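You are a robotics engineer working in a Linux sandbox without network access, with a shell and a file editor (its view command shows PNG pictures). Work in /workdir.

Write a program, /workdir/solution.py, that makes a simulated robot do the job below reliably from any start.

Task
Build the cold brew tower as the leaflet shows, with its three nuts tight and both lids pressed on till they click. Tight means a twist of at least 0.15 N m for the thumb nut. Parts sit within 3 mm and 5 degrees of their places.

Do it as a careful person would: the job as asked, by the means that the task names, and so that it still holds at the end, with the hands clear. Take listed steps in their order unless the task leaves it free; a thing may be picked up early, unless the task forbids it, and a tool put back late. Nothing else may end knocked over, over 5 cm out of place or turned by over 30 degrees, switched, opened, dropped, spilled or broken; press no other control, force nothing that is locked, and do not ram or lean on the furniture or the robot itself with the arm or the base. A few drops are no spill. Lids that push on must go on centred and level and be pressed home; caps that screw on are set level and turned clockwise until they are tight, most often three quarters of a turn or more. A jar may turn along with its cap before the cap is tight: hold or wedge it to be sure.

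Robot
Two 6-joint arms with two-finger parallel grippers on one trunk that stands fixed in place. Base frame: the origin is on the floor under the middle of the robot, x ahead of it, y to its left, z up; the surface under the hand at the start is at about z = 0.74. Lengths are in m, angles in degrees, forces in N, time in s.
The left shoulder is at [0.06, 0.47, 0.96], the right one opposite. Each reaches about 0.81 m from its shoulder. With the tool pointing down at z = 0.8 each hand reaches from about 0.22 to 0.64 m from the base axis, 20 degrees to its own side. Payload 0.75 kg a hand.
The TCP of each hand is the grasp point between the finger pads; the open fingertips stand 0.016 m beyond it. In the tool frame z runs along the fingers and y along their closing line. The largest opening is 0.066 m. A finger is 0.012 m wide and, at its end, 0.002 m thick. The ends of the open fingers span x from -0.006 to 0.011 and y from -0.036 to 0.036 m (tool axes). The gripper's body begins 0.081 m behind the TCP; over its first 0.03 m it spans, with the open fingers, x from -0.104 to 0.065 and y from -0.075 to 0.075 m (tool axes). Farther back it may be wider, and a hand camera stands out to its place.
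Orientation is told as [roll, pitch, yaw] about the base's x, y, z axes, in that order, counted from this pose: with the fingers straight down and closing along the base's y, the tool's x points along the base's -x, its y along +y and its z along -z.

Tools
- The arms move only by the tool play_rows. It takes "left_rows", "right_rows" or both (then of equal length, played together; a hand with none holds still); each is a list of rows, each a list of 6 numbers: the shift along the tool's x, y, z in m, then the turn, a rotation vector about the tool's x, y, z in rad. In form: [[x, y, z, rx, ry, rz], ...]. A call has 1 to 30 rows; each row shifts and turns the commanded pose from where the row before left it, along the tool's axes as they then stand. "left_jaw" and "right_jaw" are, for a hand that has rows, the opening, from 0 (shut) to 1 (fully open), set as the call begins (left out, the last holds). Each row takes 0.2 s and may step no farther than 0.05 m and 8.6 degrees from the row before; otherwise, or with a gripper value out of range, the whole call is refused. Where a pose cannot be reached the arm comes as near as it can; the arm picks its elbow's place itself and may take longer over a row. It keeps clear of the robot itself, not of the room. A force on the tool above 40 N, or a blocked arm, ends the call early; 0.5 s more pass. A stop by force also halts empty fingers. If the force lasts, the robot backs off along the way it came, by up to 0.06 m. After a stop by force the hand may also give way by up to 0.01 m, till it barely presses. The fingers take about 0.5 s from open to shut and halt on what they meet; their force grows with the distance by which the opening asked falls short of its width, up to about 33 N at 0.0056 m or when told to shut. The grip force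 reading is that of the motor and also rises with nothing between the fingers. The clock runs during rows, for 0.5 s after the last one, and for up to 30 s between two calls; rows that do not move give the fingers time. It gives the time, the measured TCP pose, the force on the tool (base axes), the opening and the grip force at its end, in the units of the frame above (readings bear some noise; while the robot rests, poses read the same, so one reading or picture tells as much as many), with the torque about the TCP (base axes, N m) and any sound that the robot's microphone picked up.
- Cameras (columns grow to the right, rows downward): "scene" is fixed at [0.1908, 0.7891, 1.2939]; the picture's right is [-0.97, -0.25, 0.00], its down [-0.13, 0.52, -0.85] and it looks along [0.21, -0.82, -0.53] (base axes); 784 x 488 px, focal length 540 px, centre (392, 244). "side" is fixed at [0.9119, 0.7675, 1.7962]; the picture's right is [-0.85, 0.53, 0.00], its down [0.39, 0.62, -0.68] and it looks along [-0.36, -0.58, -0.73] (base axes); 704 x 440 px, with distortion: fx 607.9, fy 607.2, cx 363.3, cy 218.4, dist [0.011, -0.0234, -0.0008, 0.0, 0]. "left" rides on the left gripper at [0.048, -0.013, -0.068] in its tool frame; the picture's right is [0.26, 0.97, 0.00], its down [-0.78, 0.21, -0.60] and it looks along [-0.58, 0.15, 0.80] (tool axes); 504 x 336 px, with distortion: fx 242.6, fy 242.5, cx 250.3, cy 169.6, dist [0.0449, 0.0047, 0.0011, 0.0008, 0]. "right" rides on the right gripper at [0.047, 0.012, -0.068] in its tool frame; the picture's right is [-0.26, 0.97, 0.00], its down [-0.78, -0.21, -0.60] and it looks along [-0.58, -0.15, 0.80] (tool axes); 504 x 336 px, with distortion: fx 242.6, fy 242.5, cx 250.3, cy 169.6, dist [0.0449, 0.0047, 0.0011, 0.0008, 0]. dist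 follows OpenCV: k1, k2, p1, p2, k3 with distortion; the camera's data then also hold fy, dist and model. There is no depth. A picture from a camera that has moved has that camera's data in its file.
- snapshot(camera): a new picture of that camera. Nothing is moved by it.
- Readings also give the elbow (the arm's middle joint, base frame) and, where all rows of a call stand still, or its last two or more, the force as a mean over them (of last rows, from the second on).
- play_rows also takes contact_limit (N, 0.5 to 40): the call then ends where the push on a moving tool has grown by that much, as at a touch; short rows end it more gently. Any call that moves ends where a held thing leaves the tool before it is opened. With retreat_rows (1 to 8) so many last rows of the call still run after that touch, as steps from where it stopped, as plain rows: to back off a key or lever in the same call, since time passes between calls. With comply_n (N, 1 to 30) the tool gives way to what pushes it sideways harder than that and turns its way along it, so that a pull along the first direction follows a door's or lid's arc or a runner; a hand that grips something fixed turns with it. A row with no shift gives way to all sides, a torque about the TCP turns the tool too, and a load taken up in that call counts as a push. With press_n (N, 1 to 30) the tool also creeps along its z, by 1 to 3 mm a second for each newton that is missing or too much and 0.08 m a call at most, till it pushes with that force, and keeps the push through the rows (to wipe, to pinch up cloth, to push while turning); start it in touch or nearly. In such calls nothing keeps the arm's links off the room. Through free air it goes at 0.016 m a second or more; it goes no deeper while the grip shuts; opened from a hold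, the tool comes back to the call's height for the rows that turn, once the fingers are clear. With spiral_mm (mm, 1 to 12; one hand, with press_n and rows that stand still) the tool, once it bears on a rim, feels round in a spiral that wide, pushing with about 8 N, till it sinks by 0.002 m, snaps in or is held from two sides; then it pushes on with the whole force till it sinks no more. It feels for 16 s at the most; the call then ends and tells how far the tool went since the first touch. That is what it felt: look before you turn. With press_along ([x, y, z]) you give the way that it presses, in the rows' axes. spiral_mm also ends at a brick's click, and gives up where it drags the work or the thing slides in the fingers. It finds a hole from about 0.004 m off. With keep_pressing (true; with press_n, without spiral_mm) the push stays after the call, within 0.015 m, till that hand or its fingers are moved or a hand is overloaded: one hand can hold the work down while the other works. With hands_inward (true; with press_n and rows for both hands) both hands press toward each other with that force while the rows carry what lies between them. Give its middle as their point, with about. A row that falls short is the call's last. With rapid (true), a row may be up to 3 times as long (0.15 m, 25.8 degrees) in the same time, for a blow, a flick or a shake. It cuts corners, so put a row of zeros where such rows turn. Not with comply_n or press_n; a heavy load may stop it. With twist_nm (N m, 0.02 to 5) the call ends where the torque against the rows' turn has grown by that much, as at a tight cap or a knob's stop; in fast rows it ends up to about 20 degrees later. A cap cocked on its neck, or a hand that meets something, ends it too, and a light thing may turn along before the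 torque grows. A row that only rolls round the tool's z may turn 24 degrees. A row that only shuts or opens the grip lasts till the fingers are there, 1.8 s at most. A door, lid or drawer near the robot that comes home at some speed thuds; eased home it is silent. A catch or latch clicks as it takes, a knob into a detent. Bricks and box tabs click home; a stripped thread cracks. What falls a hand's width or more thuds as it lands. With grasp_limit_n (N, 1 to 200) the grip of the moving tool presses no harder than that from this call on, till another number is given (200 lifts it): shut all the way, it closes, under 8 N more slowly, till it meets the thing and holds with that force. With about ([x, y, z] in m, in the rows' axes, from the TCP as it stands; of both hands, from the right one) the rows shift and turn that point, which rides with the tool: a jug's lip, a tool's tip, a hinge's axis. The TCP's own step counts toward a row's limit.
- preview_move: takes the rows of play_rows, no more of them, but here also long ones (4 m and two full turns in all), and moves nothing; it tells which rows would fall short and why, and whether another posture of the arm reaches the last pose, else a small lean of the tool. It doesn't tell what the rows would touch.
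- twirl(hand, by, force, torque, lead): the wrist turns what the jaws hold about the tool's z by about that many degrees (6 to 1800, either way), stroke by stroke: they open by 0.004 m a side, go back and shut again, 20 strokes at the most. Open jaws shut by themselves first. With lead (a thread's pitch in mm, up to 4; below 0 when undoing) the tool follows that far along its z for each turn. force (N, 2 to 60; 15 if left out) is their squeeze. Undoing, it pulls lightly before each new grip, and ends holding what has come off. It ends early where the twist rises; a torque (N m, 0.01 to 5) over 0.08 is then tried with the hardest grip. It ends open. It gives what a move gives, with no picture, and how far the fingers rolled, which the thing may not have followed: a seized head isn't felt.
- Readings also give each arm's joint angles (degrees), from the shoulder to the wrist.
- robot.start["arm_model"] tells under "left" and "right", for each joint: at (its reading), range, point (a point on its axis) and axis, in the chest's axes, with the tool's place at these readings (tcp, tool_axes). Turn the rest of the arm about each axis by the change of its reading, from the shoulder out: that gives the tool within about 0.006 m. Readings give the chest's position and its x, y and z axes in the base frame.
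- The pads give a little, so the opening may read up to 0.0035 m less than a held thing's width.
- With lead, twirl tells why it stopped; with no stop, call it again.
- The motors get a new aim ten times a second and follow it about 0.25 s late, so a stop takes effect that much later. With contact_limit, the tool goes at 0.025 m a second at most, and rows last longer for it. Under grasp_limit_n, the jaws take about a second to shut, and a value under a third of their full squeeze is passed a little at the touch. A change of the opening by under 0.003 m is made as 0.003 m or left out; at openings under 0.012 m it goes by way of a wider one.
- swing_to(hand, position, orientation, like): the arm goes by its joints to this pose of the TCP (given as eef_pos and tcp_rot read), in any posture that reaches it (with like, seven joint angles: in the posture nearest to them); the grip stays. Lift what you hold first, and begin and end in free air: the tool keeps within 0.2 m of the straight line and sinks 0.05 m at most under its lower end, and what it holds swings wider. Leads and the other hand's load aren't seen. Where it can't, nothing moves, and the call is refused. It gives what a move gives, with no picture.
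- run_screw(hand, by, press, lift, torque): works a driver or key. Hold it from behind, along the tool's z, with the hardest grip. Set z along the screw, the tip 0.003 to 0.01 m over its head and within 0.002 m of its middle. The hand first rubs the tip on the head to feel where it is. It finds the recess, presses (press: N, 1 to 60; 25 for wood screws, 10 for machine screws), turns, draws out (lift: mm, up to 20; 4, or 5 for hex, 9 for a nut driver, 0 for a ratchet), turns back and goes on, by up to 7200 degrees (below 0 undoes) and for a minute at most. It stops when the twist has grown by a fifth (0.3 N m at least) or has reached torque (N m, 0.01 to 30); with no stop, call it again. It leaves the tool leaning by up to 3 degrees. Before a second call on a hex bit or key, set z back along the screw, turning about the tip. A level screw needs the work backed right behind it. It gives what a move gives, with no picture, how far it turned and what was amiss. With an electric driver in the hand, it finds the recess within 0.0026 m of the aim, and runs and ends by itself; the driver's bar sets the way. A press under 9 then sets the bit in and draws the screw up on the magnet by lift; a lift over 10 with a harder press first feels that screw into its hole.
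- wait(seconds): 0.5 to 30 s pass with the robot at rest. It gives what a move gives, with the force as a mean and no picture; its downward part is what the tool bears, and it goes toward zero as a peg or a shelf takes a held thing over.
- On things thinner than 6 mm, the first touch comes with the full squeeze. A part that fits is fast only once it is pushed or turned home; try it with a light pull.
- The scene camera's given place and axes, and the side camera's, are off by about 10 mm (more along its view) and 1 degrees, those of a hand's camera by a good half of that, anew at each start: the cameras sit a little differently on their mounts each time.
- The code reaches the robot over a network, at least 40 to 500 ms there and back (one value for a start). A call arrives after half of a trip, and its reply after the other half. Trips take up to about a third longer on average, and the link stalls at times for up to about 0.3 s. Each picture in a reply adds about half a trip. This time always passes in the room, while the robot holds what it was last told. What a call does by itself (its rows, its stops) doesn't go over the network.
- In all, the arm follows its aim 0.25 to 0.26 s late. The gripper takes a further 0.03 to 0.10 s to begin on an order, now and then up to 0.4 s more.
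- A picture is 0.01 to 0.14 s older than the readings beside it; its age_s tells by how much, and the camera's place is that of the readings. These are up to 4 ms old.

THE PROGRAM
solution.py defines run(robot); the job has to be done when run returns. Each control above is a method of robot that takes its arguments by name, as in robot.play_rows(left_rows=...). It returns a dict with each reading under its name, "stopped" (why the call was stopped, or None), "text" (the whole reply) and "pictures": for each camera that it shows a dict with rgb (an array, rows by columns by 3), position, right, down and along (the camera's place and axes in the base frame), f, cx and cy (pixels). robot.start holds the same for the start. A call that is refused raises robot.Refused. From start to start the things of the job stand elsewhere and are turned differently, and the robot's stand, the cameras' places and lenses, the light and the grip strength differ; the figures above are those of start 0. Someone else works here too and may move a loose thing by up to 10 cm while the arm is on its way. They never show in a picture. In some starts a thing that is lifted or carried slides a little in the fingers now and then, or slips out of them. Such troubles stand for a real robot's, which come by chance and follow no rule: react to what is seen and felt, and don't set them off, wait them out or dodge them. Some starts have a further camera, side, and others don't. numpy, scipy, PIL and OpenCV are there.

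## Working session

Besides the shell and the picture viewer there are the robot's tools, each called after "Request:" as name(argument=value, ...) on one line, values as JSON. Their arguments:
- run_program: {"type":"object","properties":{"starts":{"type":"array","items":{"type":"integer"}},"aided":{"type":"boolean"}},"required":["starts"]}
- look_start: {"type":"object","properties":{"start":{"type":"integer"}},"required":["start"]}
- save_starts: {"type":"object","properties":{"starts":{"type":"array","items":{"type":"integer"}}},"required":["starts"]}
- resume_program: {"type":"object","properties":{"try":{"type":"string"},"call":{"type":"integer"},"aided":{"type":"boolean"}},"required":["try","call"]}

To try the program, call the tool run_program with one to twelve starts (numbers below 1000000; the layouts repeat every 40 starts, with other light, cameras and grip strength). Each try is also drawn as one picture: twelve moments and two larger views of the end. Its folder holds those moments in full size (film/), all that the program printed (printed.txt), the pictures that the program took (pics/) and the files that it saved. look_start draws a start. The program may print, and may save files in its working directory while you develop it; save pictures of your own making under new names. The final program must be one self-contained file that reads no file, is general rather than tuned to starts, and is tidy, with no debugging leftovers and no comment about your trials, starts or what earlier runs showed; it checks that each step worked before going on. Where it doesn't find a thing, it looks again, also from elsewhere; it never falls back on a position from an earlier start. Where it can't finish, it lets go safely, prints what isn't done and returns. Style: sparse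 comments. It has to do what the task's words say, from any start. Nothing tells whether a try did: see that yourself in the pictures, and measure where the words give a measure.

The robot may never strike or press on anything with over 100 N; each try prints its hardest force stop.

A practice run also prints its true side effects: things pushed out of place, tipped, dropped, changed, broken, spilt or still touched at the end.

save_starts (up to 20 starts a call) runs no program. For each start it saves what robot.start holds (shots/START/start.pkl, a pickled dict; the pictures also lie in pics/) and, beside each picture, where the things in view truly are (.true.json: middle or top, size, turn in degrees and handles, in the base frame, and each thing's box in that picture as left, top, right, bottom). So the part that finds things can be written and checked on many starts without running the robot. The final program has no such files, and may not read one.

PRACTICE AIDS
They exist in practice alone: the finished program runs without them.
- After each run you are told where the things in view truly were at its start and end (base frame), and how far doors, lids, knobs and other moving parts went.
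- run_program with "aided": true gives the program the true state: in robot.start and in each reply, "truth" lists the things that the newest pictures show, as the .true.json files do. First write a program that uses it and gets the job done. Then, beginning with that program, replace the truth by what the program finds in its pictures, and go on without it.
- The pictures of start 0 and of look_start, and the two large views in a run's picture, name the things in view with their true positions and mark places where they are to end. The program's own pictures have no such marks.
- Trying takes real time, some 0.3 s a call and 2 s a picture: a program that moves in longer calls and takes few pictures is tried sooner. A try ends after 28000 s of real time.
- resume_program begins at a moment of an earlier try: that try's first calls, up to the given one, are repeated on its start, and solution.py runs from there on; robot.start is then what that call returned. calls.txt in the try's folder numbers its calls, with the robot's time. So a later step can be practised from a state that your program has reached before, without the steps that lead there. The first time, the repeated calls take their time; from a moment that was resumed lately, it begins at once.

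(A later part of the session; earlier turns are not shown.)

```bash
cd /workdir; ls; ls runs | tail -15; wc -l src/*.py; diff -r src src_036 && echo same; cat src/c_arm.py
```

```text
__pycache__
dev
pics
runs
shots
solution.py
src
src_024
src_027
src_029
src_031
src_035
src_036
start0
t_geo.py
t_list.py
035_start221
035_start222
035_start223
036_start224
036_start225
036_start226
036_start227
036_start228
036_start229
036_start230
036_start231
036_start232
036_start233
036_start234
036_start235
   193 src/a_kin.py
   179 src/b_space.py
   204 src/c_arm.py
   285 src/d_view.py
   118 src/e_parts.py
   206 src/f_fit.py
   176 src/g_find.py
   185 src/h_bench.py
    91 src/i_grips.py
   332 src/j_hands.py
   718 src/k_tower.py
  2687 total
same


# ---------------------------------------------------------------- arms

SINGULAR = 7 * DEG
STIFFNESS = np.array([3.3, 3.3, 3.0, 1.95, 1.95, 1.0]) / DEG


def from_reading(position, angles):
    return frame(Rotation.from_euler("xyz", angles, degrees=True).as_matrix() @ DOWN, position)


def lag(hand, q):
    """How far gravity carries each joint past its order, and how far friction holds it back."""
    load = gravity_torque(hand, q)
    sag = load * [0, 0.143, 0.15, 1.3, 0.5, 0] + [0, 0.25, 0, 0, 0, 0]
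    band = np.abs(load) * [0, 0.0925, 0, 0, 0, 0] + [0.24, 0.05, 0.48, 0.1, 0.15, 0.5]
    return sag * DEG, band * DEG


class Arm:
    """One arm, moved in terms of its true joint angles."""

    def __init__(self, robot, hand):
        self.robot, self.hand = robot, hand
        self.partner = self.load = self.grip = self.aimed = self.way_out = None
        self.offset, self.push, self.bias = np.zeros((3, 6))
        self.fingers, self.white = np.zeros(3), np.ones(3)
        self.in_step, self.ahead, self.snags = False, [], []
        self.heard = ""
        self.read(robot.start)
        self.lens = robot.start["pictures"][hand]
        self.mount = self.nominal_mount = inverse(self.pose) @ camera_pose(self.lens)

    @property
    def q(self):
        return self.reading + self.offset

    @property
    def pose(self):
        return forward(self.hand, self.q)

    @property
    def twist(self):
        return -self.torque @ self.pose[:3, 2]

    def body(self, fine, width=None, load=True):
        *arm, hand = link_points(self.hand, round((self.width if width is None else width) / MM), fine)
        held = [carry(self.load.seat, self.load.shape.skin)] if load and self.load else []
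        return [*arm, np.vstack([hand + self.fingers, *held])]

    def read(self, reply):
        q = np.radians(np.delete(reply[self.hand + "_joint angles"], 2)) * SENSE[self.hand]
        told, model = from_reading(reply[self.hand + "_eef_pos"], reply[self.hand + "_tcp_rot"]), forward(self.hand, q)
        miss = np.r_[told[:3, 3] - model[:3, 3], to_rotvec(told[:3, :3] @ model[:3, :3].T)]
        weight = np.repeat([10.0, 1.0], 3)
        j = jacobian(self.hand, q) * weight[:, None]
        self.reading = q + np.linalg.solve(j.T @ j + np.eye(6), j.T @ (miss * weight))
        self.width = reply[self.hand + "_grip_width"]
        self.force, self.torque = (np.array(reply[f"{self.hand}_wrist_{kind}"]) for kind in ("force", "torque"))

    def take(self, reply, both=False):
        self.read(reply)
        self.partner.read(reply)
        self.heard += str(reply.get("heard") or "")
        amiss = reply.get("stopped") or next((key for key in reply if "out of reach" in key), None)
        for arm in (self, self.partner)[:1 + both] if amiss else ():
            arm.aimed = forward(arm.hand, arm.reading - lag(arm.hand, arm.q)[0])
            arm.in_step, arm.push = False, np.zeros(6)
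        for arm in (self, self.partner):
            if arm.load and (arm.width < max(arm.grip.width - 7 * MM, 0.7 * MM) or arm is self and "left the tool" in str(amiss)):
                say('DROPPED', arm.load.name, arm.load.place * 1000, arm.width, amiss)  #D
                amiss = f"the {arm.load.name} has slipped from the fingers"
                arm.load.astray = True
                arm.unload(frame(None, [*arm.load.place[:2], TABLE]))
        if amiss:
            raise Halted(str(amiss))

    def unload(self, pose):
        self.load.holder, self.load.seat, self.load = None, pose, None

    def orders(self, path):
        """Orders that bring the joints along a path in spite of sag and friction."""
        sag, band = lag(self.hand, path)
        at, orders = self.q, []
        for q, down, drag in zip(path, sag, band):
            moving = np.abs(q - at) > 0.045 * DEG
            self.push = np.where(moving, np.sign(q - at) * drag, self.push)
            at = np.where(moving, q, at)
            orders.append(at - self.offset - down + self.push + self.bias)
        return np.array(orders)

    def swing(self, q):
        order = self.orders(np.array([q]))[0]
        pose = forward(self.hand, order)
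        angles = Rotation.from_matrix(pose[:3, :3] @ DOWN.T).as_euler("xyz", degrees=True)
        like = np.insert(np.degrees(order) * SENSE[self.hand], 2, 0)
        try:
            reply = self.robot.swing_to(hand=self.hand, position=pose[:3, 3].tolist(), orientation=angles.tolist(),
                                        like=like.tolist())
        except self.robot.Refused as refusal:
            raise NoWay(refusal)
        self.aimed, self.in_step = pose, True
        self.take(reply)

    def rows(self, orders):
        """Orders as rows, which the robot takes to four decimals."""
        rows = []
        for goal in forward(self.hand, orders):
            distance, angle = apart(self.aimed, goal)
            for pose in blend(self.aimed, goal, 1 + int(max(distance / 0.048, angle / (8.4 * DEG)))):
                step = inverse(self.aimed) @ pose
                rows.append(np.r_[step[:3, 3], to_rotvec(step[:3, :3])].round(4))
                self.aimed = twisted(self.aimed, rows[-1])
        return np.array(rows)

    def send(self, orders, partners=None, rest=2, **options):
        """Plays orders, perhaps with the other arm's, and then rests for some rows."""
        rows = {arm.hand + "_rows": arm.rows(own) for arm, own in ((self, orders), (self.partner, partners)) if own is not None}
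        count = max(map(len, rows.values())) + rest
        for part in np.array_split(np.arange(count), 1 + (count - 1) // 30):
            chunks = {key: np.pad(own, ((0, count), (0, 0)))[part].tolist() for key, own in rows.items()}
            self.take(self.robot.play_rows(**chunks, **options), len(rows) > 1)

    def follow(self, path, speed=0.18, **options):
        """Goes through a dense path of joint angles, easing in and out."""
        path = np.vstack([self.q, path])
        poses = forward(self.hand, path)
        distance, angle = apart(poses[:-1], poses[1:])
        effort = np.maximum(np.maximum(distance, 0.27 * angle), 0.2 * np.abs(np.diff(path, axis=0)).max(1))
        rows = np.r_[0, np.cumsum(effort / (0.2 * speed) + 1e-9)]
        count = int(rows[-1] + (2.5 if speed > 0.05 else 1))
        pace = np.minimum(np.minimum(np.arange(count) + 1, count - np.arange(count)), 3 if speed > 0.05 else 1)
        marks = np.cumsum(pace) / pace.sum() * rows[-1]
        self.send(self.orders(np.column_stack([np.interp(marks, rows, angles) for angles in path.T])), **options)

    def go(self, goal, speed=0.18):
        """Straight in the joints; the stretch where the wrist is straight is left to swing_to."""
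        self.bias = np.zeros(6)
        if not self.in_step:
            with contextlib.suppress(NoWay):
                self.swing(self.q)
        start = self.q
        if start[4] * goal[4] < 0 or min(abs(start[4]), abs(goal[4])) < SINGULAR:
            line = np.linspace(start, goal, 100)
            inside = np.flatnonzero(np.abs(line[:, 4]) < SINGULAR)
            if inside[0] > 10:
                self.follow(line[:inside[0]], speed)
            if inside[-1] > 85:
                return self.swing(goal)
            self.swing(line[inside[-1]])
        self.follow(np.linspace(self.q, goal, 30), speed)

    def line(self, goal, speed=0.08, **options):
        """The tool goes straight to a pose."""
        distance, angle = apart(self.pose, goal)
        path = trace(self.hand, blend(self.pose, goal, 1 + int(max(distance / 0.005, angle / (2 * DEG)))), self.q)
        if path is None or leeway(path) < -2 * DEG:
            raise Trouble(f"out of the {self.hand} arm's reach")
        self.follow(path, speed, **options)

    def settle(self, goal, within, tries, points=(0, 0, 0)):
        """Small moves till some points that ride with the tool are where the goal has them."""
        q = joints(self.hand, goal, self.q)
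        if q is None:
            raise Trouble(f"out of the {self.hand} arm's reach")
        for _ in range(tries):
            if norm((carry(self.pose, points) - carry(goal, points)) * [1, 1, 0.4]).max() < within:
                return
            self.push = np.zeros(6)
            self.send(self.orders(np.array([q])), rest=1)
            self.bias = np.clip(self.bias + 0.3 * (q - self.q), -0.4 * DEG, 0.4 * DEG)

    def bear(self, pose, point, force):
        """Gives each joint the lead with which a point of the tool, held up at this pose, pushes straight down."""
        q = joints(self.hand, pose, self.q)
        lead = jacobian(self.hand, q, carry(pose, point))[:3].T @ (-force * UP) / STIFFNESS
        self.send(np.array([q - self.offset - lag(self.hand, q)[0] + lead]))

    def jaws(self, width, force=200.0):
        jaw = float(np.clip(width / FULLY_OPEN, 0, 1))
        self.take(self.robot.play_rows(**{self.hand + "_rows": [[0.0] * 6], self.hand + "_jaw": jaw},
                                       grasp_limit_n=force))

    def open_wide(self):
        if self.width < 0.06 and not self.load:
            self.jaws(FULLY_OPEN)

    def wait(self, seconds):
        self.take(self.robot.wait(seconds=seconds))

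    def look(self):
        picture = self.robot.snapshot(camera=self.hand)["pictures"][self.hand]
        reading = joints(self.hand, camera_pose(picture) @ inverse(self.nominal_mount), self.reading)
        if reading is not None and np.abs(reading - self.reading).max() < 4 * DEG:
            self.reading = reading
        return View(self, picture)

    def glimpse(self, q):
        """The view that the camera would have at these joint angles."""
        view = View(self, self.lens)
        view.readings[self.hand] = q - self.offset
        view.locate()
        return view
```

```bash
cd /workdir; sed -n 1,420p src/k_tower.py
```

```text
# ---------------------------------------------------------------- the tower

Step = collections.namedtuple("Step", "name mate place entry")


def step(name, mate, height, entry, where=(0, 0, 0)):
    """A part's foot ends at a height in its mate's frame; they first meet when it is higher by entry. Both in mm."""
    return Step(name, mate, where + height * MM * UP, entry * MM)


LEAFLET = [step("coaster", "base", 16.3, 4), step("beaker", "coaster", 9.3, 3.7), step("brown lid", "beaker", 52, 8),
           *(step("sleeve", "base", 20, 215, post) for post in POSTS), step("shelf", "base", 115, 120),
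           step("cup", "shelf", -12.3, 20.3), step("filter", "cup", 23, 41),
           *(step("sleeve", "base", 123, 112, post) for post in POSTS), step("shelf", "base", 218, 17),
           *(step("nut", "base", 231.5, 3.5, post) for post in POSTS),
           step("tank", "shelf", -8, 16), step("pale lid", "tank", 64, 8), step("needle", "pale lid", -58.3, 74.5)]
IN_TOWER = np.array([2 * MM, 2 * MM, 2 * MM, 2 * DEG, 2 * DEG, DEG])
AS_BUILT = np.array([2 * MM, 2 * MM, MM, 0.15 * DEG, 0.15 * DEG, 1.5 * DEG])
LOOSELY = np.array([MM, MM, 0.5 * MM, 0, 0, 0])
FINGERTIP = np.array([8.5, 0, 16]) * MM
ROD_TIP = turned([(0, 3, 190, 235)], [(2.3, 235)])
NUT_TRAVEL, OVER_NUT, PITCH = 5.5 * MM, 26 * MM, MM
# Twists as read, in N m; the wrist's own friction is about 0.06 of them.
SNUG, TIGHT = 0.15, 0.21
POST_GRIPS = grips(0, 70, 18, 34, 15, range(55, 86, 10)) + grips(0, 190, 18, 34, 15, (70, 80, 90), 0.7)
KNOB_GRIP, KNOB_DEPTH = grips(0, 60.5, 12.6, 21, 10, (92, 93, 94, 95, 96))[0], 0.07


def touching(arm, tilt, tip):
    """The pose in the tool of a level face that the fingertips touch."""
    return seat_in(arm, Grip(), tilt, tip)


class Builder(Hands):
    """The leaflet's steps."""

    def mate(self, step):
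        return [part for part in self.built if part.name == step.mate][-1]

    def target(self, step):
        return self.mate(step).pose @ frame(None, step.place)

    def whole(self):
        base = self.built[0]
        solid = [part.shape.at(carry(inverse(base.seat), part.place)) for part in self.built[1:] if not part.shape.glass]
        return Thing("tower", base.seat, sum(solid, base.shape), self.built)

    def entrance(self, step):
        """A stand-in for what a part meets as it goes in."""
        mate = self.mate(step)
        if step.mate != "base" or step.name == "coaster":
            return Thing(mate.name, mate.seat, covers=[mate])
        tips = [ROD_TIP.at(post) for post in POSTS if step.name == "shelf" or norm((post - step.place)[:2]) < MM]
        return Thing("rods", mate.seat, sum(tips[1:], tips[0]), [mate])

    def refit_tower(self, views, scale=1):
        """Moves all that is built onto the first arm's views, and each view onto it; tells whether they show it."""
        for view in views:
            view.locate()
        whole, things = self.whole(), self.known()
        others = [view for view in views if view.arm is not views[0].arm]
        undo = remember([*self.built, *views])
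        was = whole.seat  #D
        tower = Play(whole, AS_BUILT * [scale, scale, 1, 1, 1, scale], [whole, *self.built])
        plays = [tower, Play(whole, BETWEEN_ARMS, others), *(Play(whole, PER_VIEW, [view]) for view in views)]
        for play, own in zip(plays, ([view for view in views if view not in others], others, *([view] for view in views))):
            seek([play], [whole], own, things)
        found, sought = refine(plays, [whole], views, things)
        say('tower', round(share_of(found, sought), 2), (found / np.maximum(sought, 1))[0], sought[0], (whole.place - was[:3, 3]) * 1000, np.degrees(to_rotvec(whole.seat[:3, :3] @ was[:3, :3].T)), round(np.degrees(lean(whole.seat)), 2), 'arms', plays[1].used[:3] * 2.5); keep('tower', views, [whole], self)  #D
        if found.sum() < 0.45 * sought.sum():
            undo()
        return found.sum() > 0.45 * sought.sum() - 15

    def confirm_tower(self, views):
        if not (self.refit_tower(views) or self.refit_tower(views, 3)):
            raise Trouble("the tower isn't where it was")

    def find_tower(self):
        base = self.built[0]
        if len(self.built) == 1:
            return self.inspect(base)
        views = []
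        for arm in self.arms:
            self.park(arm.partner)
            views += self.watch(arm, base, 1, (45, 60))
        if not any([self.refit_tower(views, scale) for scale in (6, 2, 1)]):
            raise Trouble("the tower isn't where it was")

    def way_to_post(self, arm, grip, poses, post):
        """The mark and the tool's poses of the best way to hold a post while the base goes through some poses."""
        base, start, spaces, options = self.built[0], self.built[0].seat, [], []
        for base.seat in (poses[0], poses[-1]):
            spaces.append(self.space(arm, width=grip.opening, other=len(poses) == 1))
        base.seat = start
        for tilt, swing in itertools.product(grip.tilts, range(-80, 81, 10)):
            places = carry(poses, post[None])[:, 0]
            tools = frame(turn(2, bearing(places[0] - SHOULDER[arm.hand]) + swing * DEG), places) @ inverse(seat_in(arm, grip, tilt))
            before = tools[0] @ frame(None, -0.04 * UP)
            path = trace(arm.hand, [before, *tools])
            if path is not None:
                ends = (way_down(space, tool, 0.0).mark for space, tool in zip([spaces[0], *spaces], [before, *tools[[0, -1]]]))
                options.append((min(comfort(path), *ends) - abs(swing) / 400, tools))
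        return max(options, key=lambda option: option[0], default=(0, None))

    def hold_post(self, arm, grip, tool, depth=0.04):
        base = self.built[0]
        tool = inverse(base.seat) @ tool
        arm.jaws(grip.opening)
        self.travel(arm, joints(arm.hand, base.seat @ tool @ frame(None, -depth * UP)))
        self.confirm_tower([arm.look()])
        arm.way_out = -(depth + 0.01) * UP
        arm.line(base.seat @ tool, 0.05)
        arm.settle(base.seat @ tool, 1.2 * MM, 2)
        arm.jaws(0, grip.force)
        say('post', arm.hand, arm.width * 1000)  #D
        if abs(arm.width - grip.width) > 4 * MM:
            raise Trouble("the post wasn't caught")

    def leave_post(self, arm, grip):
        arm.jaws(grip.opening)
        self.back_out(arm)

    def stand(self):
        """Slides the base to where both arms reach over it, with a rod towards each shoulder."""
        base, lead = self.built[0], np.array([8 * MM, 8 * MM, 9 * DEG])
        for attempt in range(6):
            self.inspect(base)
            spots = [spot for spot in self.free_spots(0.088, self.built)
                     if self.room_at(np.linspace(base.place, spot, 12)[2:], self.built).min() > 0.08] + [base.place]
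            spot = min(spots, key=lambda spot: np.abs(spot[:2] - [0.335, -0.02]).sum())
            yaw = wrap(bearing(base.seat[:, 0]), 120 * DEG)
            base.seat = frame(turn(2, yaw), base.place)
            miss = np.r_[(spot - base.place)[:2], -yaw]
            say('stand', base.place * 1000, round(np.degrees(yaw), 1), 'to', spot * 1000)  #D
            if (np.abs(miss) < [0.011, 0.011, 8 * DEG] * np.array(max(1, attempt / 2))).all():
                return
            *beyond, angle = np.clip(miss, -lead, lead) * min(attempt, 0.8)
            self.slide(frame(turn(2, angle), [*spot[:2] + beyond, base.place[2]]))
        raise Trouble("the base doesn't go where it is wanted")

    def slide(self, target):
        """Draws the base along by a rod in each hand, or with one hand if the other can't reach."""
        base, grip = self.built[0], grips(0, 58, 6, 26, 200, range(45, 76, 10))[0]
        poses = np.concatenate([[base.seat], blend(base.seat, target, 24)])
        plans = {arm: self.way_to_post(arm, grip, poses, post) for arm, post in zip(self.arms, POSTS[1:])}
        say('slide', [round(p[0], 2) for p in plans.values()])  #D
        plans = {arm: tools for arm, (mark, tools) in plans.items() if mark > 0.25}
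        if not plans:
            raise Trouble("the base is out of reach")
        self.park(next(iter(plans)).partner)
        for arm, tools in plans.items():
            self.hold_post(arm, grip, base.seat @ inverse(poses[0]) @ tools[0])
        next(iter(plans)).send(*(arm.orders(trace(arm.hand, tools[1:], arm.q)) for arm, tools in plans.items()))
        base.seat = target
        for arm in plans:
            self.leave_post(arm, grip)

    def vantage(self, arm, step, shun):
        """Two postures from which the other arm best sees how this arm's load lies against the tower."""
        load, things = arm.load, self.known()
        near = abs(self.astray_by(load, step)[1] - step.entry) < 0.025
        parts, size = (load, self.entrance(step) if near else self.whole()), 5 + (load.name == "shelf")

        def gain(view):
            plays = [Play(load, np.repeat([3 * MM, 3 * DEG], 3)), Play(load, BETWEEN_ARMS, [view])]
            slopes = np.vstack([edge_points(part, view, things)[3] @ np.hstack([play.effect(part, view) for play in plays])
                                for part in parts])
            both = 0.2 * slopes.T @ slopes + np.diag(np.repeat([0, 1], 6))
            return (both[:6, :6] - both[:6, 6:] @ np.linalg.solve(both[6:, 6:], both[6:, :6]))[:size, :size]

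        arm.partner.open_wide()
        return self.viewpoints(arm.partner, load.place - 0.03 * UP * (not near), 2, (50, 65, 78, 90),
                               (0.15, 0.19, 0.24, 0.3), gain, shun)

    def gauge(self, arm, step, postures=()):
        """Measures the load against the tower, from other postures if need be; gives those that served."""
        shun = []
        for _ in range(3):
            postures = postures or self.vantage(arm, step, shun)
            others = self.views_from(arm.partner, postures)
            if self.relate(arm, step, arm.look(), others):
                return postures
            shun, postures = shun + postures, []
        raise Trouble(f"the {arm.load.name} and the tower can't be made out")

    def relate(self, arm, step, own, others):
        """Puts the tower where this arm's load would meet it, by views of both; tells whether they show them."""
        load, views, things = arm.load, [own, *others], self.known()
        plays = self.regard(arm, own, others)
        whole, entrance, undo = self.whole(), self.entrance(step), remember(self.built)
        was, foot = whole.seat, load.seat  #D
        tower, local = Play(whole, AS_BUILT * [1.3, 1.3, 2, 1, 1, 1], [whole, entrance, *self.built]), Play(entrance, LOOSELY)
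        seek([tower], [whole], others or views, things)
        for play in plays[2:]:
            seek([play], [load, whole], play.members, things, [0.6])
        seek([local], [entrance], views, things, [0.7])
        found, sought = refine([*plays, tower, local], [load, entrance, whole], views, things, [1, 1, 0.3])
        say('gauge', *(f'{f.sum():.0f}/{s.sum():.0f}' for f, s in zip(found, sought)), (found[2] / np.maximum(sought[2], 1)), 'tower', (whole.place - was[:3, 3]) * 1000, np.degrees(to_rotvec(whole.seat[:3, :3] @ was[:3, :3].T)), 'local', local.used[:3], 'foot', (inverse(foot) @ load.seat)[:3, 3] * 1000); keep('gauge', views, [load, self.mate(step)], self)  #D
        if not plays or share_of(found[2], sought[2]) < 0.4:
            undo()
            return False
        miss = entrance.place - self.mate(step).place
        for part in self.built:
            part.seat = shifted(part.seat, miss)
        return True

    def astray_by(self, part, step):
        """How far a part is beside and above its place, and how much it leans."""
        off = inverse(self.target(step)) @ part.pose
        return norm(off[:2, 3]), off[2, 3], lean(off)

    def snapped(self):
        return any("snap" in arm.heard for arm in self.arms)

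    def bring(self, arm, step):
        """Holds the load just over where it enters its mate."""
        load = arm.load
        for _ in range(3):
            way = self.way_in(arm, self.target(step))
            say('bring', round(way.mark, 2), None if way.path is None else np.degrees(way.path[[0, -1]]).round().tolist())  #D
            if way.mark < 0.08:
                break
            self.travel(arm, way.path[0])
            arm.ahead, planned = way.path, way.mark
            if self.astray_by(load, step)[1] > step.entry + 0.035:
                self.gauge(arm, step)
            else:
                self.regard(arm, arm.look())
            way = self.way_in(arm, self.target(step), way.tool)
            if way.mark > max(0.05, min(0.5 * planned, 0.25)):
                self.make_room(arm, way.path)
                arm.line(shifted(way.tool, max(self.astray_by(load, step)[1], step.entry + 0.012) * UP))
                arm.line(shifted(way.tool, (step.entry + 0.012) * UP))
                return
        raise Awkward(f"no way to bring the {load.name} in")

    def insert(self, arm, step):
        """Feels the held part into its mate; whenever it stands on the rim, it is measured afresh and aimed a little aside."""
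        load, watcher, postures = arm.load, arm.partner, []
        shallow, deep = np.maximum(step.entry - np.array([0.007, 0.012]), -1.5 * MM)
        inside = max(step.entry - 4.5 * MM, step.entry / 2)
        self.bring(arm, step)
        for attempt in range(16):
            postures = self.gauge(arm, step, postures if attempt % 3 else [])
            holes = carry(load.seat, POSTS * (load.name == "shelf"))
            way = self.way_in(arm, self.target(step), arm.pose)
            say('off', (load.place - self.target(step)[:3, 3]) * 1000, round(np.degrees(apart(arm.pose, way.tool)[1]), 1), round(way.mark, 2))  #D
            if way.mark < 0.02 or apart(arm.pose, way.tool)[1] > 8 * DEG:
                self.get_clear(arm)
                self.bring(arm, step)
                postures = []
                continue
            if self.make_room(arm, way.path):
                postures = []
            target, stray = self.target(step), np.clip(0.25 * (attempt - 2), 0, 1.2)
            aside = frame(turn(2, 0.6 * stray * np.sin(1.9 * attempt) * DEG), stray * MM * heading(2.4 * attempt))
            tool = target @ aside @ inverse(target) @ way.tool
            if apart(arm.pose, tool)[1] > 2 * DEG:
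                arm.line(shifted(tool, (step.entry + 0.008) * UP), 0.04)
            arm.settle(shifted(tool, (step.entry + 0.004) * UP), 0.5 * MM, 6, holes)
            was = load.place - self.target(step)[:3, 3]  #D
            arm.line(shifted(tool, shallow * UP), 0.025)
            if deep < shallow and self.astray_by(load, step)[1] < inside + 1.2 * MM:
                arm.line(shifted(tool, deep * UP), 0.025)
            say('probed', was * 1000, (load.place - self.target(step)[:3, 3] - step.entry * UP) * 1000, arm.force)  #D
            if self.astray_by(load, step)[1] < inside + 2 * MM:
                self.gauge(arm, step, sorted(postures, key=lambda q: np.abs(q - watcher.q).max()))
            beside, above, slant = self.astray_by(load, step)
            say('in?', np.array([beside * 1000, (above - step.entry) * 1000, np.degrees(slant)]))  #D
            highest = above + min(load.shape.radius, 0.055) * max(slant - DEG, 0)
            if beside < 4 * MM and highest < inside + 0.85 * MM * (attempt > 0 and beside < 2.3 * MM) or self.snapped():
                return
            arm.line(shifted(tool, (step.entry + 0.01) * UP), 0.04)
        raise Awkward(f"the {step.name} doesn't go in")

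    def lower(self, arm, step):
        """Lowers the load in stages, and eases it where it sticks."""
        load = arm.load
        for _ in range(4):
            _, goal, _, short = self.way_in(arm, self.target(step), arm.pose)
            say('short', short) if short else 0  #D
            for height in spaced(max(self.astray_by(load, step)[1], short - MM), short - 1.5 * MM, 0.04)[1:]:
                arm.line(shifted(goal, height * UP), 0.04)
                say('lower', round(height * 1000), (load.place - self.target(step)[:3, 3] - height * UP) * 1000, arm.force)  #D
                if self.astray_by(load, step)[1] > height + 7 * MM:
                    break
            if self.astray_by(load, step)[1] < 6 * MM + self.slide_for(load, self.target(step)) or self.snapped():
                return
            arm.line(shifted(arm.pose, 3 * MM * UP), 0.025)
            self.gauge(arm, step)
        raise Trouble(f"the {step.name} sticks on its way down")

    def hangs(self, part, step, views):
        """Looks for a part all along its way in, and leaning on its mate's rim; tells whether it is there."""
        poses, guesses = [frame(None, height * UP) for height in spaced(0.006, step.entry + 0.006, 0.009)], []
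        for slant, side in itertools.product(np.radians([8, 16, 24]), np.radians(range(0, 360, 40))) if step.mate != "base" else ():
            poses.append(frame(from_rotvec(slant * heading(side)), slant * part.shape.radius * UP))
        for pose in poses:
            part.seat = self.target(step) @ pose
            fit(part, views, self.things, 1.8 * IN_TOWER)
            guesses.append((likeness(part, views, self.things, 0.7 * IN_TOWER), part.seat))
        score, seat = max(guesses, key=lambda guess: guess[0])
        part.seat = seat if score > 0.82 else self.target(step)
        say('hangs', round(score, 2), (seat[:3, 3] - self.target(step)[:3, 3]) * 1000, np.degrees(lean(seat)), np.sort([g[0] for g in guesses])[::-1][:8])  #D
        return score > 0.82

    def sits(self, arm, part, step, play=3 * MM):
        """Looks whether a part that was let go is in its place."""
        slants, views = (20, 40, 55) if part.name == "filter" else (45, 60, 75), []
        part.seat, part.astray = self.target(step), False
        for watcher, count in ((arm.partner, 1), (arm, 1), (arm, 2)):
            views += self.watch(watcher, part, count, slants)
            if watcher is arm:
                self.confirm_tower(views)
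                part.seat = self.target(step)
                score = likeness(part, views, self.things, IN_TOWER)
                beside, above, slant = self.astray_by(part, step)
                off = inverse(self.target(step)) @ part.pose; say('CHECK', part.name, round(score, 2), off[:3, 3] * 1000, np.degrees(off[:2, 2])); keep('check', views, [part, self.mate(step)], self)  #D
                if score > 0.55 and beside < (3.3 if step.name == "coaster" else 4.5) * MM and above < play and slant < 3 * DEG:
                    shift = (part.place - self.target(step)[:3, 3]) * [1, 1, 0]
                    part.seat = shifted(self.target(step), shift * min(1, 1.5 * MM / (beside + 1e-9)))
                    return True
        if self.snapped():
            part.seat = self.target(step)
            return True
        part.astray = score < 0.55 and not self.hangs(part, step, views)
        return False

    def placed(self, step):
        """The part of a step, if it already sits in its place."""
        for part in self.loose(step.name):
            if not part.holder and self.astray_by(part, step)[0] < 0.012 and self.sits(self.nearest_arm(part.place), part, step):
                return part

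    def add(self, step):
        part = self.placed(step)
        if not part:
            arm = self.fetch(step.name, self.target(step))
            part = arm.load
            self.insert(arm, step)
            self.lower(arm, step)
            self.let_go(arm, self.start_thread(arm, part) if step.name == "nut" else ())
            if not self.sits(arm, part, step):
                raise Trouble(f"the {part.name} isn't in its place")
        self.built.append(part)

    def pushes(self, step):
        """The ways to push the coaster home between two rods: mark, arm, direction from the base, first and last pose."""
        base = self.built[0]
        for arm, tilt, gap in itertools.product(self.arms, np.radians([45, 52]), np.radians([60, 180, 300])):
            seat = touching(arm, tilt, np.array([-2, 0, 16]) * MM) @ frame(None, [0.025, 0, -0.014])
            end = frame(turn(2, gap + np.pi), step.place) @ inverse(seat)
            start, space = shifted(end, 0.063 * heading(gap)), self.space(arm, self.loose("coaster"), width=0.016, other=False)
            mark = min(way_down(space, base.pose @ end, 0).mark, way_down(space, base.pose @ start, 0.07).mark)
            yield mark, arm, heading(gap), start, end

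    def push(self, arm, start, end):
        base = self.built[0]
        self.park(arm.partner)
        arm.jaws(0.016)
        self.travel(arm, joints(arm.hand, shifted(base.pose @ start, 0.05 * UP)))
        self.confirm_tower([arm.look()])
        arm.line(base.pose @ start)
        arm.settle(base.pose @ start, 0.8 * MM, 3)
        arm.way_out = (inverse(end) @ start)[:3, 3]
        arm.line(base.pose @ end, 0.025)
        self.back_out(arm)
        arm.line(shifted(arm.pose, 0.05 * UP))

    def lay_coaster(self, step):
        """The open hand doesn't pass between the rods, so the coaster is set on the plate and pushed into its recess."""
        if not any(part.holder or self.in_tower(part.place) for part in self.loose("coaster")):
            self.stand()
        for part in self.loose("coaster"):
            if part.astray:
                self.search(part)
        coaster = next((part for part in self.loose("coaster") if not part.holder and self.in_tower(part.place)), None)
        if not coaster:
            side = max(self.pushes(step), key=lambda push: push[0] + 0.3 * (push[1] is self.right))[2]
            beside = Step("coaster", "base", 0.048 * side + 0.022 * UP, 0)
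            arm = self.fetch("coaster", self.target(beside))
            coaster = arm.load
            self.bring(arm, beside)
            self.gauge(arm, beside)
            tool = aligned(arm.pose, coaster, self.target(beside))
            arm.settle(shifted(tool, 0.005 * UP), MM, 3, PAD)
            arm.line(tool, 0.025)
            self.let_go(arm)
        off = carry(inverse(self.target(step)), coaster.place)
        _, arm, _, start, end = max(self.pushes(step), key=lambda push: (
            round(push[2] @ off, 6), push[0] + 0.3 * (push[1] is self.right and push[0] > 0.25)))
        self.push(arm, start, end)
        if not self.sits(arm, coaster, step):
            raise Trouble("the coaster isn't in its place")
        self.built.append(coaster)

    def press(self):
        """Presses a lid home with the fingertips, harder and harder till it snaps."""
        lid, ways = self.built[-1], []
        top = frame(None, lid.shape.height * UP)
        for arm, tilt in itertools.product(self.arms, np.radians([0, 9, 11, 13, 20, 30, 45, 60])):
            space = self.space(arm, [lid], width=0.022, other=False)
            way = best_way(space, lid.pose @ top, touching(arm, tilt, FINGERTIP), self.rise_over((lid.pose @ top)[:3, 3]))
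            ways.append((min(way.mark, 0.5) + 0.5 * np.cos(tilt) + 0.05 * way.mark, way, arm))
        _, way, arm = max(ways, key=lambda entry: entry[0])
        say('press', arm.hand, round(way.mark, 2), round(np.degrees(lean(way.tool @ frame(DOWN)))))  #D
        if way.mark < 0.05:
            raise Trouble(f"no way to press the {lid.name}")
        tool = inverse(lid.pose) @ way.tool
        self.park(arm.partner)
        arm.jaws(0.022)
        self.travel(arm, way.path[0])
        self.confirm_tower([arm.look()])
        tool = lid.pose @ tool
        arm.line(shifted(tool, (arm.pose[2, 3] - tool[2, 3]) * UP))
        arm.line(shifted(tool, 0.008 * UP))
        arm.settle(shifted(tool, 0.005 * UP), 0.8 * MM, 4)
        for force in range(3, 37, 3):
```

```bash
cd /workdir; sed -n 420,720p src/k_tower.py
```

```text
        for force in range(3, 37, 3):
            arm.bear(shifted(tool, -MM * UP), FINGERTIP + arm.fingers, force)
            say('force', force, (carry(arm.pose, FINGERTIP) - carry(tool, FINGERTIP)) * 1000, arm.force, arm.heard)  #D
            if self.snapped() or norm(arm.force) > 34:
                break
        arm.line(shifted(tool, 0.01 * UP), 0.03)
        self.get_clear(arm)

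    def close(self, step):
        self.add(step)
        try:
            if not self.snapped():
                self.press()
        finally:
            lid = self.built.pop()
        if not self.snapped():
            raise Trouble(f"the {lid.name} doesn't snap on")
        self.built.append(lid)

    def draw_by_lid(self, lid, within):
        """Tells whether the beaker stands in the middle; if it doesn't, draws it there by its lid."""
        base, coaster, beaker = self.built
        views = self.watch(self.nearest_arm(lid.place), lid, 2, (30, 45, 60))
        self.confirm_tower(views)
        lid.seat = shifted(beaker.seat, LEAFLET[2].place)
        seen = likeness(lid, views, self.things, STANDING) > 0.55
        off = (lid.place - beaker.place) * [1, 1, 0] * seen
        beaker.seat = shifted(beaker.seat, off)
        lid.seat, middle = shifted(beaker.seat, LEAFLET[2].place), (base.place + coaster.place) / 2
        off = (lid.place - middle) * [1, 1, 0]
        say('MIDDLE', seen, off * 1000, (lid.place - base.place) * 1000); keep('middle', views, [lid], self)  #D
        if not seen or norm(off) < within:
            return seen
        mark, grip, way, arm = self.best_plan(lid, shifted(lid.pose, -off))
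        say('middle plan', arm.hand, round(mark, 2), grip and grip.aside)  #D
        if mark > 0.15:
            was = lid.seat
            try:
                self.grasp(arm, lid, grip, way, views)
                arm.settle(shifted(arm.pose, 0.5 * MM * UP - off), 0.4 * MM, 4, PAD)
                beaker.seat = shifted(beaker.seat, -off)
            finally:
                if arm.load:
                    self.let_go(arm)
                lid.seat = was
        return False

    def draw_beaker(self, within):
        lid = self.built.pop()
        try:
            return self.draw_by_lid(lid, within)
        finally:
            lid.seat, lid.astray = self.target(LEAFLET[2]), False
            self.built.append(lid)

    def ways_to_knob(self, disc):
        """The ways to the filter's knob between two sleeves: clearance, arm and the tool's pose."""
        for arm in self.arms:
            space = self.space(arm, width=KNOB_GRIP.opening)
            for tilt, gap, swing in itertools.product(KNOB_GRIP.tilts, (-120, 0, 120), range(-9, 10, 3)):
                tool = disc.pose @ frame(turn(2, (gap + swing) * DEG)) @ inverse(seat_in(arm, KNOB_GRIP, tilt))
                path = trace(arm.hand, [tool @ frame(None, -KNOB_DEPTH * UP), tool])
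                if path is not None and comfort(path) > 0.4:
                    yield min(map(space.clearance, path)), arm, tool

    def draw_filter(self, within):
        """Tells whether the filter stands in the middle; if it doesn't, draws it there by its knob, from the side."""
        base, disc = self.built[0], next(part for part in self.built if part.name == "filter")
        self.park(self.left)
        views = self.watch(self.right, disc, 2, (60, 70, 80))
        self.confirm_tower(views)
        middle = base.seat @ frame(None, carry(inverse(base.seat), disc.place) * UP)
        disc.seat = middle
        seen = likeness(disc, views, self.things, STANDING) > 0.55
        off = (disc.place - middle[:3, 3]) * [1, 1, 0] * seen
        disc.seat = shifted(middle, off)
        say('FILTER', seen, off * 1000); keep('filter', views, [disc], self)  #D
        if not seen or norm(off) < within:
            return seen
        self.park(self.right)
        room, arm, tool = max(self.ways_to_knob(disc), key=lambda way: way[0], default=(0, None, None))
        say('filter plan', arm and arm.hand, round(room * 1000, 1), arm and round(np.degrees(lean(tool @ frame(DOWN)))))  #D
        if room > 1.5 * MM:
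            self.hold_post(arm, KNOB_GRIP, tool, KNOB_DEPTH)
            arm.settle(shifted(arm.pose, MM * UP - off), 0.4 * MM, 4, PAD)
            self.leave_post(arm, KNOB_GRIP)
            disc.seat = middle
        return False

    def centre(self, name, draw, limits):
        """Later steps may shove a loosely fitting part aside; it is drawn back till a look finds it within a limit in mm."""
        limits = iter(limits)
        if not self.persist(lambda: any(draw(limit * MM) for limit in limits)):
            print(f"The {name} may stand off the tower's middle.")

    def swing_round(self, arm, tool, axis, way, space, most):
        """The joints' path as far as the tool can go round an upright axis, one way or the other."""
        path, back = [joints(arm.hand, tool, arm.q if arm.load else None)], shifted(tool, -axis)
        while path[0] is not None and 5 * len(path) <= most:
            q = joints(arm.hand, shifted(frame(turn(2, way * 5 * DEG * len(path))) @ back, axis), path[-1])
            if q is None or comfort(q[None]) < 0.4 or len(path) % 3 == 0 and space.clearance(q) < 0.008:
                break
            path.append(q)
        return path

    def start_thread(self, arm, nut):
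        """Turns a nut that was just set on; gives the way back."""
        space = self.space(arm, self.built, load=False)
        tool = shifted(aligned(arm.pose, nut, frame(None, nut.place)), -1.5 * MM * UP)
        path = self.swing_round(arm, tool, nut.place, -1, space, 45)
        say('start thread', 5 * len(path) - 5)  #D
        arm.follow(path, 0.12)
        return path[::-1]

    def stroke_for(self, arm, nut):
        """The worth of an arm's best stroke on a nut, and its tool's poses, as seen from the nut."""
        options, space = [(0, None)], self.space(arm, self.built, width=0.04, other=False)
        for tilt in np.radians([0, 4, 8, 12, 16, 22, 30, 40]):
            tool = frame(turn(2, bearing(nut.place - SHOULDER[arm.hand]))) @ inverse(seat_in(arm, GRIPS["nut"][0], tilt))
            back, on = (5 * len(self.swing_round(arm, shifted(tool, nut.place), nut.place, way, space, 105)) - 10 for way in (1, -1))
            angles = np.radians(np.arange(back, -on - 1, -5))
            stroke = frame(turn(2, angles), np.outer(angles - back * DEG, UP) * PITCH / (2 * np.pi)) @ tool
            if min(back, on) >= 0 and len(stroke) >= 8 and way_down(space, shifted(stroke[len(stroke) // 2], nut.place), OVER_NUT).mark > 0.15:
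                options.append(((back + on) / (1 + 2 * tilt), stroke))
        return max(options, key=lambda option: option[0])

    def plan_screwing(self, nut):
        """The arm that turns a nut and its stroke, and the grip and pose with which the other holds another post."""
        base, plans = self.built[0], []
        posts = [post for post in POSTS if norm((carry(base.seat, post) - nut.place)[:2]) > 0.02]
        for arm in self.arms:
            worth, stroke = self.stroke_for(arm, nut)
            arm.ahead = trace(arm.hand, shifted(stroke[::3], nut.place)) if worth else []
            for grip, post in itertools.product(POST_GRIPS, posts) if worth else ():
                mark, tools = self.way_to_post(arm.partner, grip, base.seat[None], post)
                if mark > 0.12:
                    plans.append((worth * min(0.3 + mark, 1) * grip.worth, arm, stroke, grip, tools[0]))
                    say('  hold', arm.hand, round(worth), 5 * len(stroke), round(grip.height, 2), round(mark, 2)) if not REC else 0  #D
            arm.ahead = []
        if not plans:
            raise Trouble("no way to turn the nut and hold the tower")
        return max(plans, key=lambda plan: plan[0])[1:]

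    def keep_track(self, nut, view, slack):
        """Measures a nut on its rod; the tower is taken to have moved only as far as the slack doesn't explain."""
        was = nut.seat
        if fit(nut, [view], self.things, np.repeat([2 * MM, 0], 3))[0] < 0.4:
            nut.seat = was
            raise Trouble("the nut can't be made out")
        aside = (nut.place - was[:3, 3]) * [1, 1, 0]
        say('nut seen', aside * 1000)  #D
        nut.seat = shifted(nut.seat, -aside)
        for part in self.built:
            part.seat = shifted(part.seat, aside * max(0, 1 - slack / (norm(aside) + 1e-9)))

    def wind_back(self, arm, nut, stroke, index):
        here = np.argmin([apart(arm.pose, pose)[1] for pose in stroke])
        arm.follow(trace(arm.hand, shifted(stroke[spaced(here, index, 1).round().astype(int)], nut.place), arm.q))

    def grip_nut(self, arm, nut, stroke, index, slack):
        self.wind_back(arm, nut, stroke, index)
        self.keep_track(nut, arm.look(), slack)
        arm.settle(shifted(stroke[index], nut.place), 1.2 * MM, 1, PAD)
        arm.jaws(0)
        if abs(arm.width - GRIPS["nut"][0].width) > 4 * MM:
            raise Trouble("the nut wasn't caught")

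    def spin(self, arm, nut, stroke):
        """One long stroke; tells whether the nut resisted. The wrist springs back from a stop, which leaves the nut loose."""
        self.grip_nut(arm, nut, stroke, 0, 2 * MM)
        try:
            arm.follow(trace(arm.hand, shifted(stroke, nut.place - 0.5 * MM * UP), arm.q), rest=0, twist_nm=0.09)
            resisted = arm.twist > SNUG
        except Halted as halt:
            if "torque" not in str(halt) and "left the tool" not in str(halt):
                raise
            resisted = True
        say('turn', round(np.degrees(apart(arm.pose, stroke[0])[1])), 'of', 5 * len(stroke) - 5, int(resisted), 'h', round((nut.place[2] - self.built[0].place[2]) * 1000, 1), 'tz', round(arm.twist, 3), round(arm.width * 1000, 1), arm.force, arm.heard)  #D
        arm.jaws(0.04)
        return resisted

    def tighten(self, arm, nut, stroke):
        """Small turns with a fresh grip, till the fingers slide; gives the greatest twist that the nut stood."""
        middle, felt = len(stroke) // 2, [0.0]
        self.grip_nut(arm, nut, stroke, middle, 0.0)
        with contextlib.suppress(Halted):
            for angle in np.radians(range(4, 29, 4)):
                arm.line(shifted(frame(turn(2, -angle)) @ stroke[middle], nut.place), 0.04, rest=0)
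                felt.append(arm.twist)
                if felt[-1] > 0.36 or max(felt) > max(felt[-1] + 0.02, 0.19):
                    break
        say('tighten', np.round(np.array(felt[1:]) * 100), round(arm.width * 1000, 1), 'h', round((nut.place[2] - self.built[0].place[2]) * 1000, 1), arm.heard)  #D
        arm.jaws(0.04)
        return max(felt)

    def screw(self, step):
        """Turns a nut down in strokes, while the other hand holds a post, till it stands twist after twist."""
        nut, firm = self.built[-1], 0
        for arm in self.arms:
            self.park(arm)
        arm, stroke, grip, hold = self.plan_screwing(nut)
        helper, middle = arm.partner, len(stroke) // 2
        say('screw', arm.hand, round(np.degrees(lean(stroke[0] @ frame(DOWN)))), 5 * len(stroke), 'hold', grip.height)  #D
        self.hold_post(helper, grip, hold)
        arm.jaws(0.04)
        self.travel(arm, joints(arm.hand, shifted(stroke[middle], nut.place + OVER_NUT * UP)))
        self.keep_track(nut, arm.look(), 0.0)
        arm.line(shifted(stroke[middle], nut.place), 0.04)
        resisted = False
        for _ in range(16 + 9 * 72 // len(stroke)):
            if resisted:
                twist = self.tighten(arm, nut, stroke)
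                firm, resisted = firm + (twist > TIGHT) + 0.5 * (twist > TIGHT + 0.06), twist > SNUG
            else:
                firm, resisted = 0, self.spin(arm, nut, stroke)
            if firm >= 3:
                break
        self.wind_back(arm, nut, stroke, middle)
        self.get_clear(arm)
        self.leave_post(helper, grip)
        self.find_tower()
        if not self.sits(arm, nut, step._replace(place=step.place - NUT_TRAVEL * UP), 2 * MM) or firm < 3:
            raise Trouble("the nut doesn't get tight")

    def recover(self, keep=False):
        """Frees the hands, and empties them unless they may keep what they hold."""
        self.unseen = []
        for arm in self.arms:
            arm.ahead, arm.bias = [], np.zeros(6)
            if not arm.load and arm.width < 0.03:
                arm.jaws(arm.width + 0.016)
        empty = [arm for arm in self.arms if not arm.load]
        for arm in 2 * empty:
            self.back_out(arm)
            if self.space(arm).clearance(arm.q) < 0.012:
                self.get_clear(arm)
            with contextlib.suppress(Trouble):
                self.park(arm)
        for arm in self.arms:
            if arm.load:
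                self.get_clear(arm)
        for arm in empty:
            self.park(arm)
        for arm in self.arms:
            if arm.load and not keep:
                self.set_down(arm)

    def persist(self, action, *arguments):
        """Does something, and after a mishap sets things right and does it again."""
        trouble = None
        for attempt in range(8):
            try:
                if attempt:
                    self.recover(attempt % 3 and not isinstance(trouble, Awkward))
                    if self.built:
                        self.find_tower()
                return action(*arguments)
            except Exception as error:
                say('TROUBLE', repr(error) if isinstance(error, Trouble) else _tb.format_exc())  #D
                print(f"Mishap: {error}")
                trouble = error
        raise Trouble(trouble)

    def carry_out(self, step):
        for arm in self.arms:
            arm.heard = ""
        self.persist({"coaster": self.lay_coaster, "brown lid": self.close, "pale lid": self.close}.get(step.name, self.add), step)
        if step.name == "brown lid":
            self.centre("beaker", self.draw_beaker, (1.5, 1.7, 2.0, 2.4, 2.8))
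        if step.name == "nut":
            self.persist(self.screw, step)
        if step.name == "needle":
            self.centre("filter", self.draw_filter, (2.1, 2.2, 2.5, 2.8))

    def finish(self):
        for _ in range(3):
            try:
                self.recover()
                for arm in self.arms:
                    self.park(arm)
                return
            except Exception as error:
                print(f"While clearing the hands: {error}")


def run(robot):
    builder, steps = Builder(robot), list(LEAFLET)
    try:
        builder.wake()
        builder.persist(builder.calibrate)
        builder.persist(builder.prepare)
        while steps:
            checkpoint(builder, str(len(LEAFLET) - len(steps))); say('=====', steps[0].name)  #D
            builder.carry_out(steps[0])
            print(f"Done: {steps.pop(0).name}")
        print("The tower is built.")
    except Exception as error:
        print(f"Stopped: {error}. Not done: {', '.join(step.name for step in steps)}.")
    builder.finish()
```

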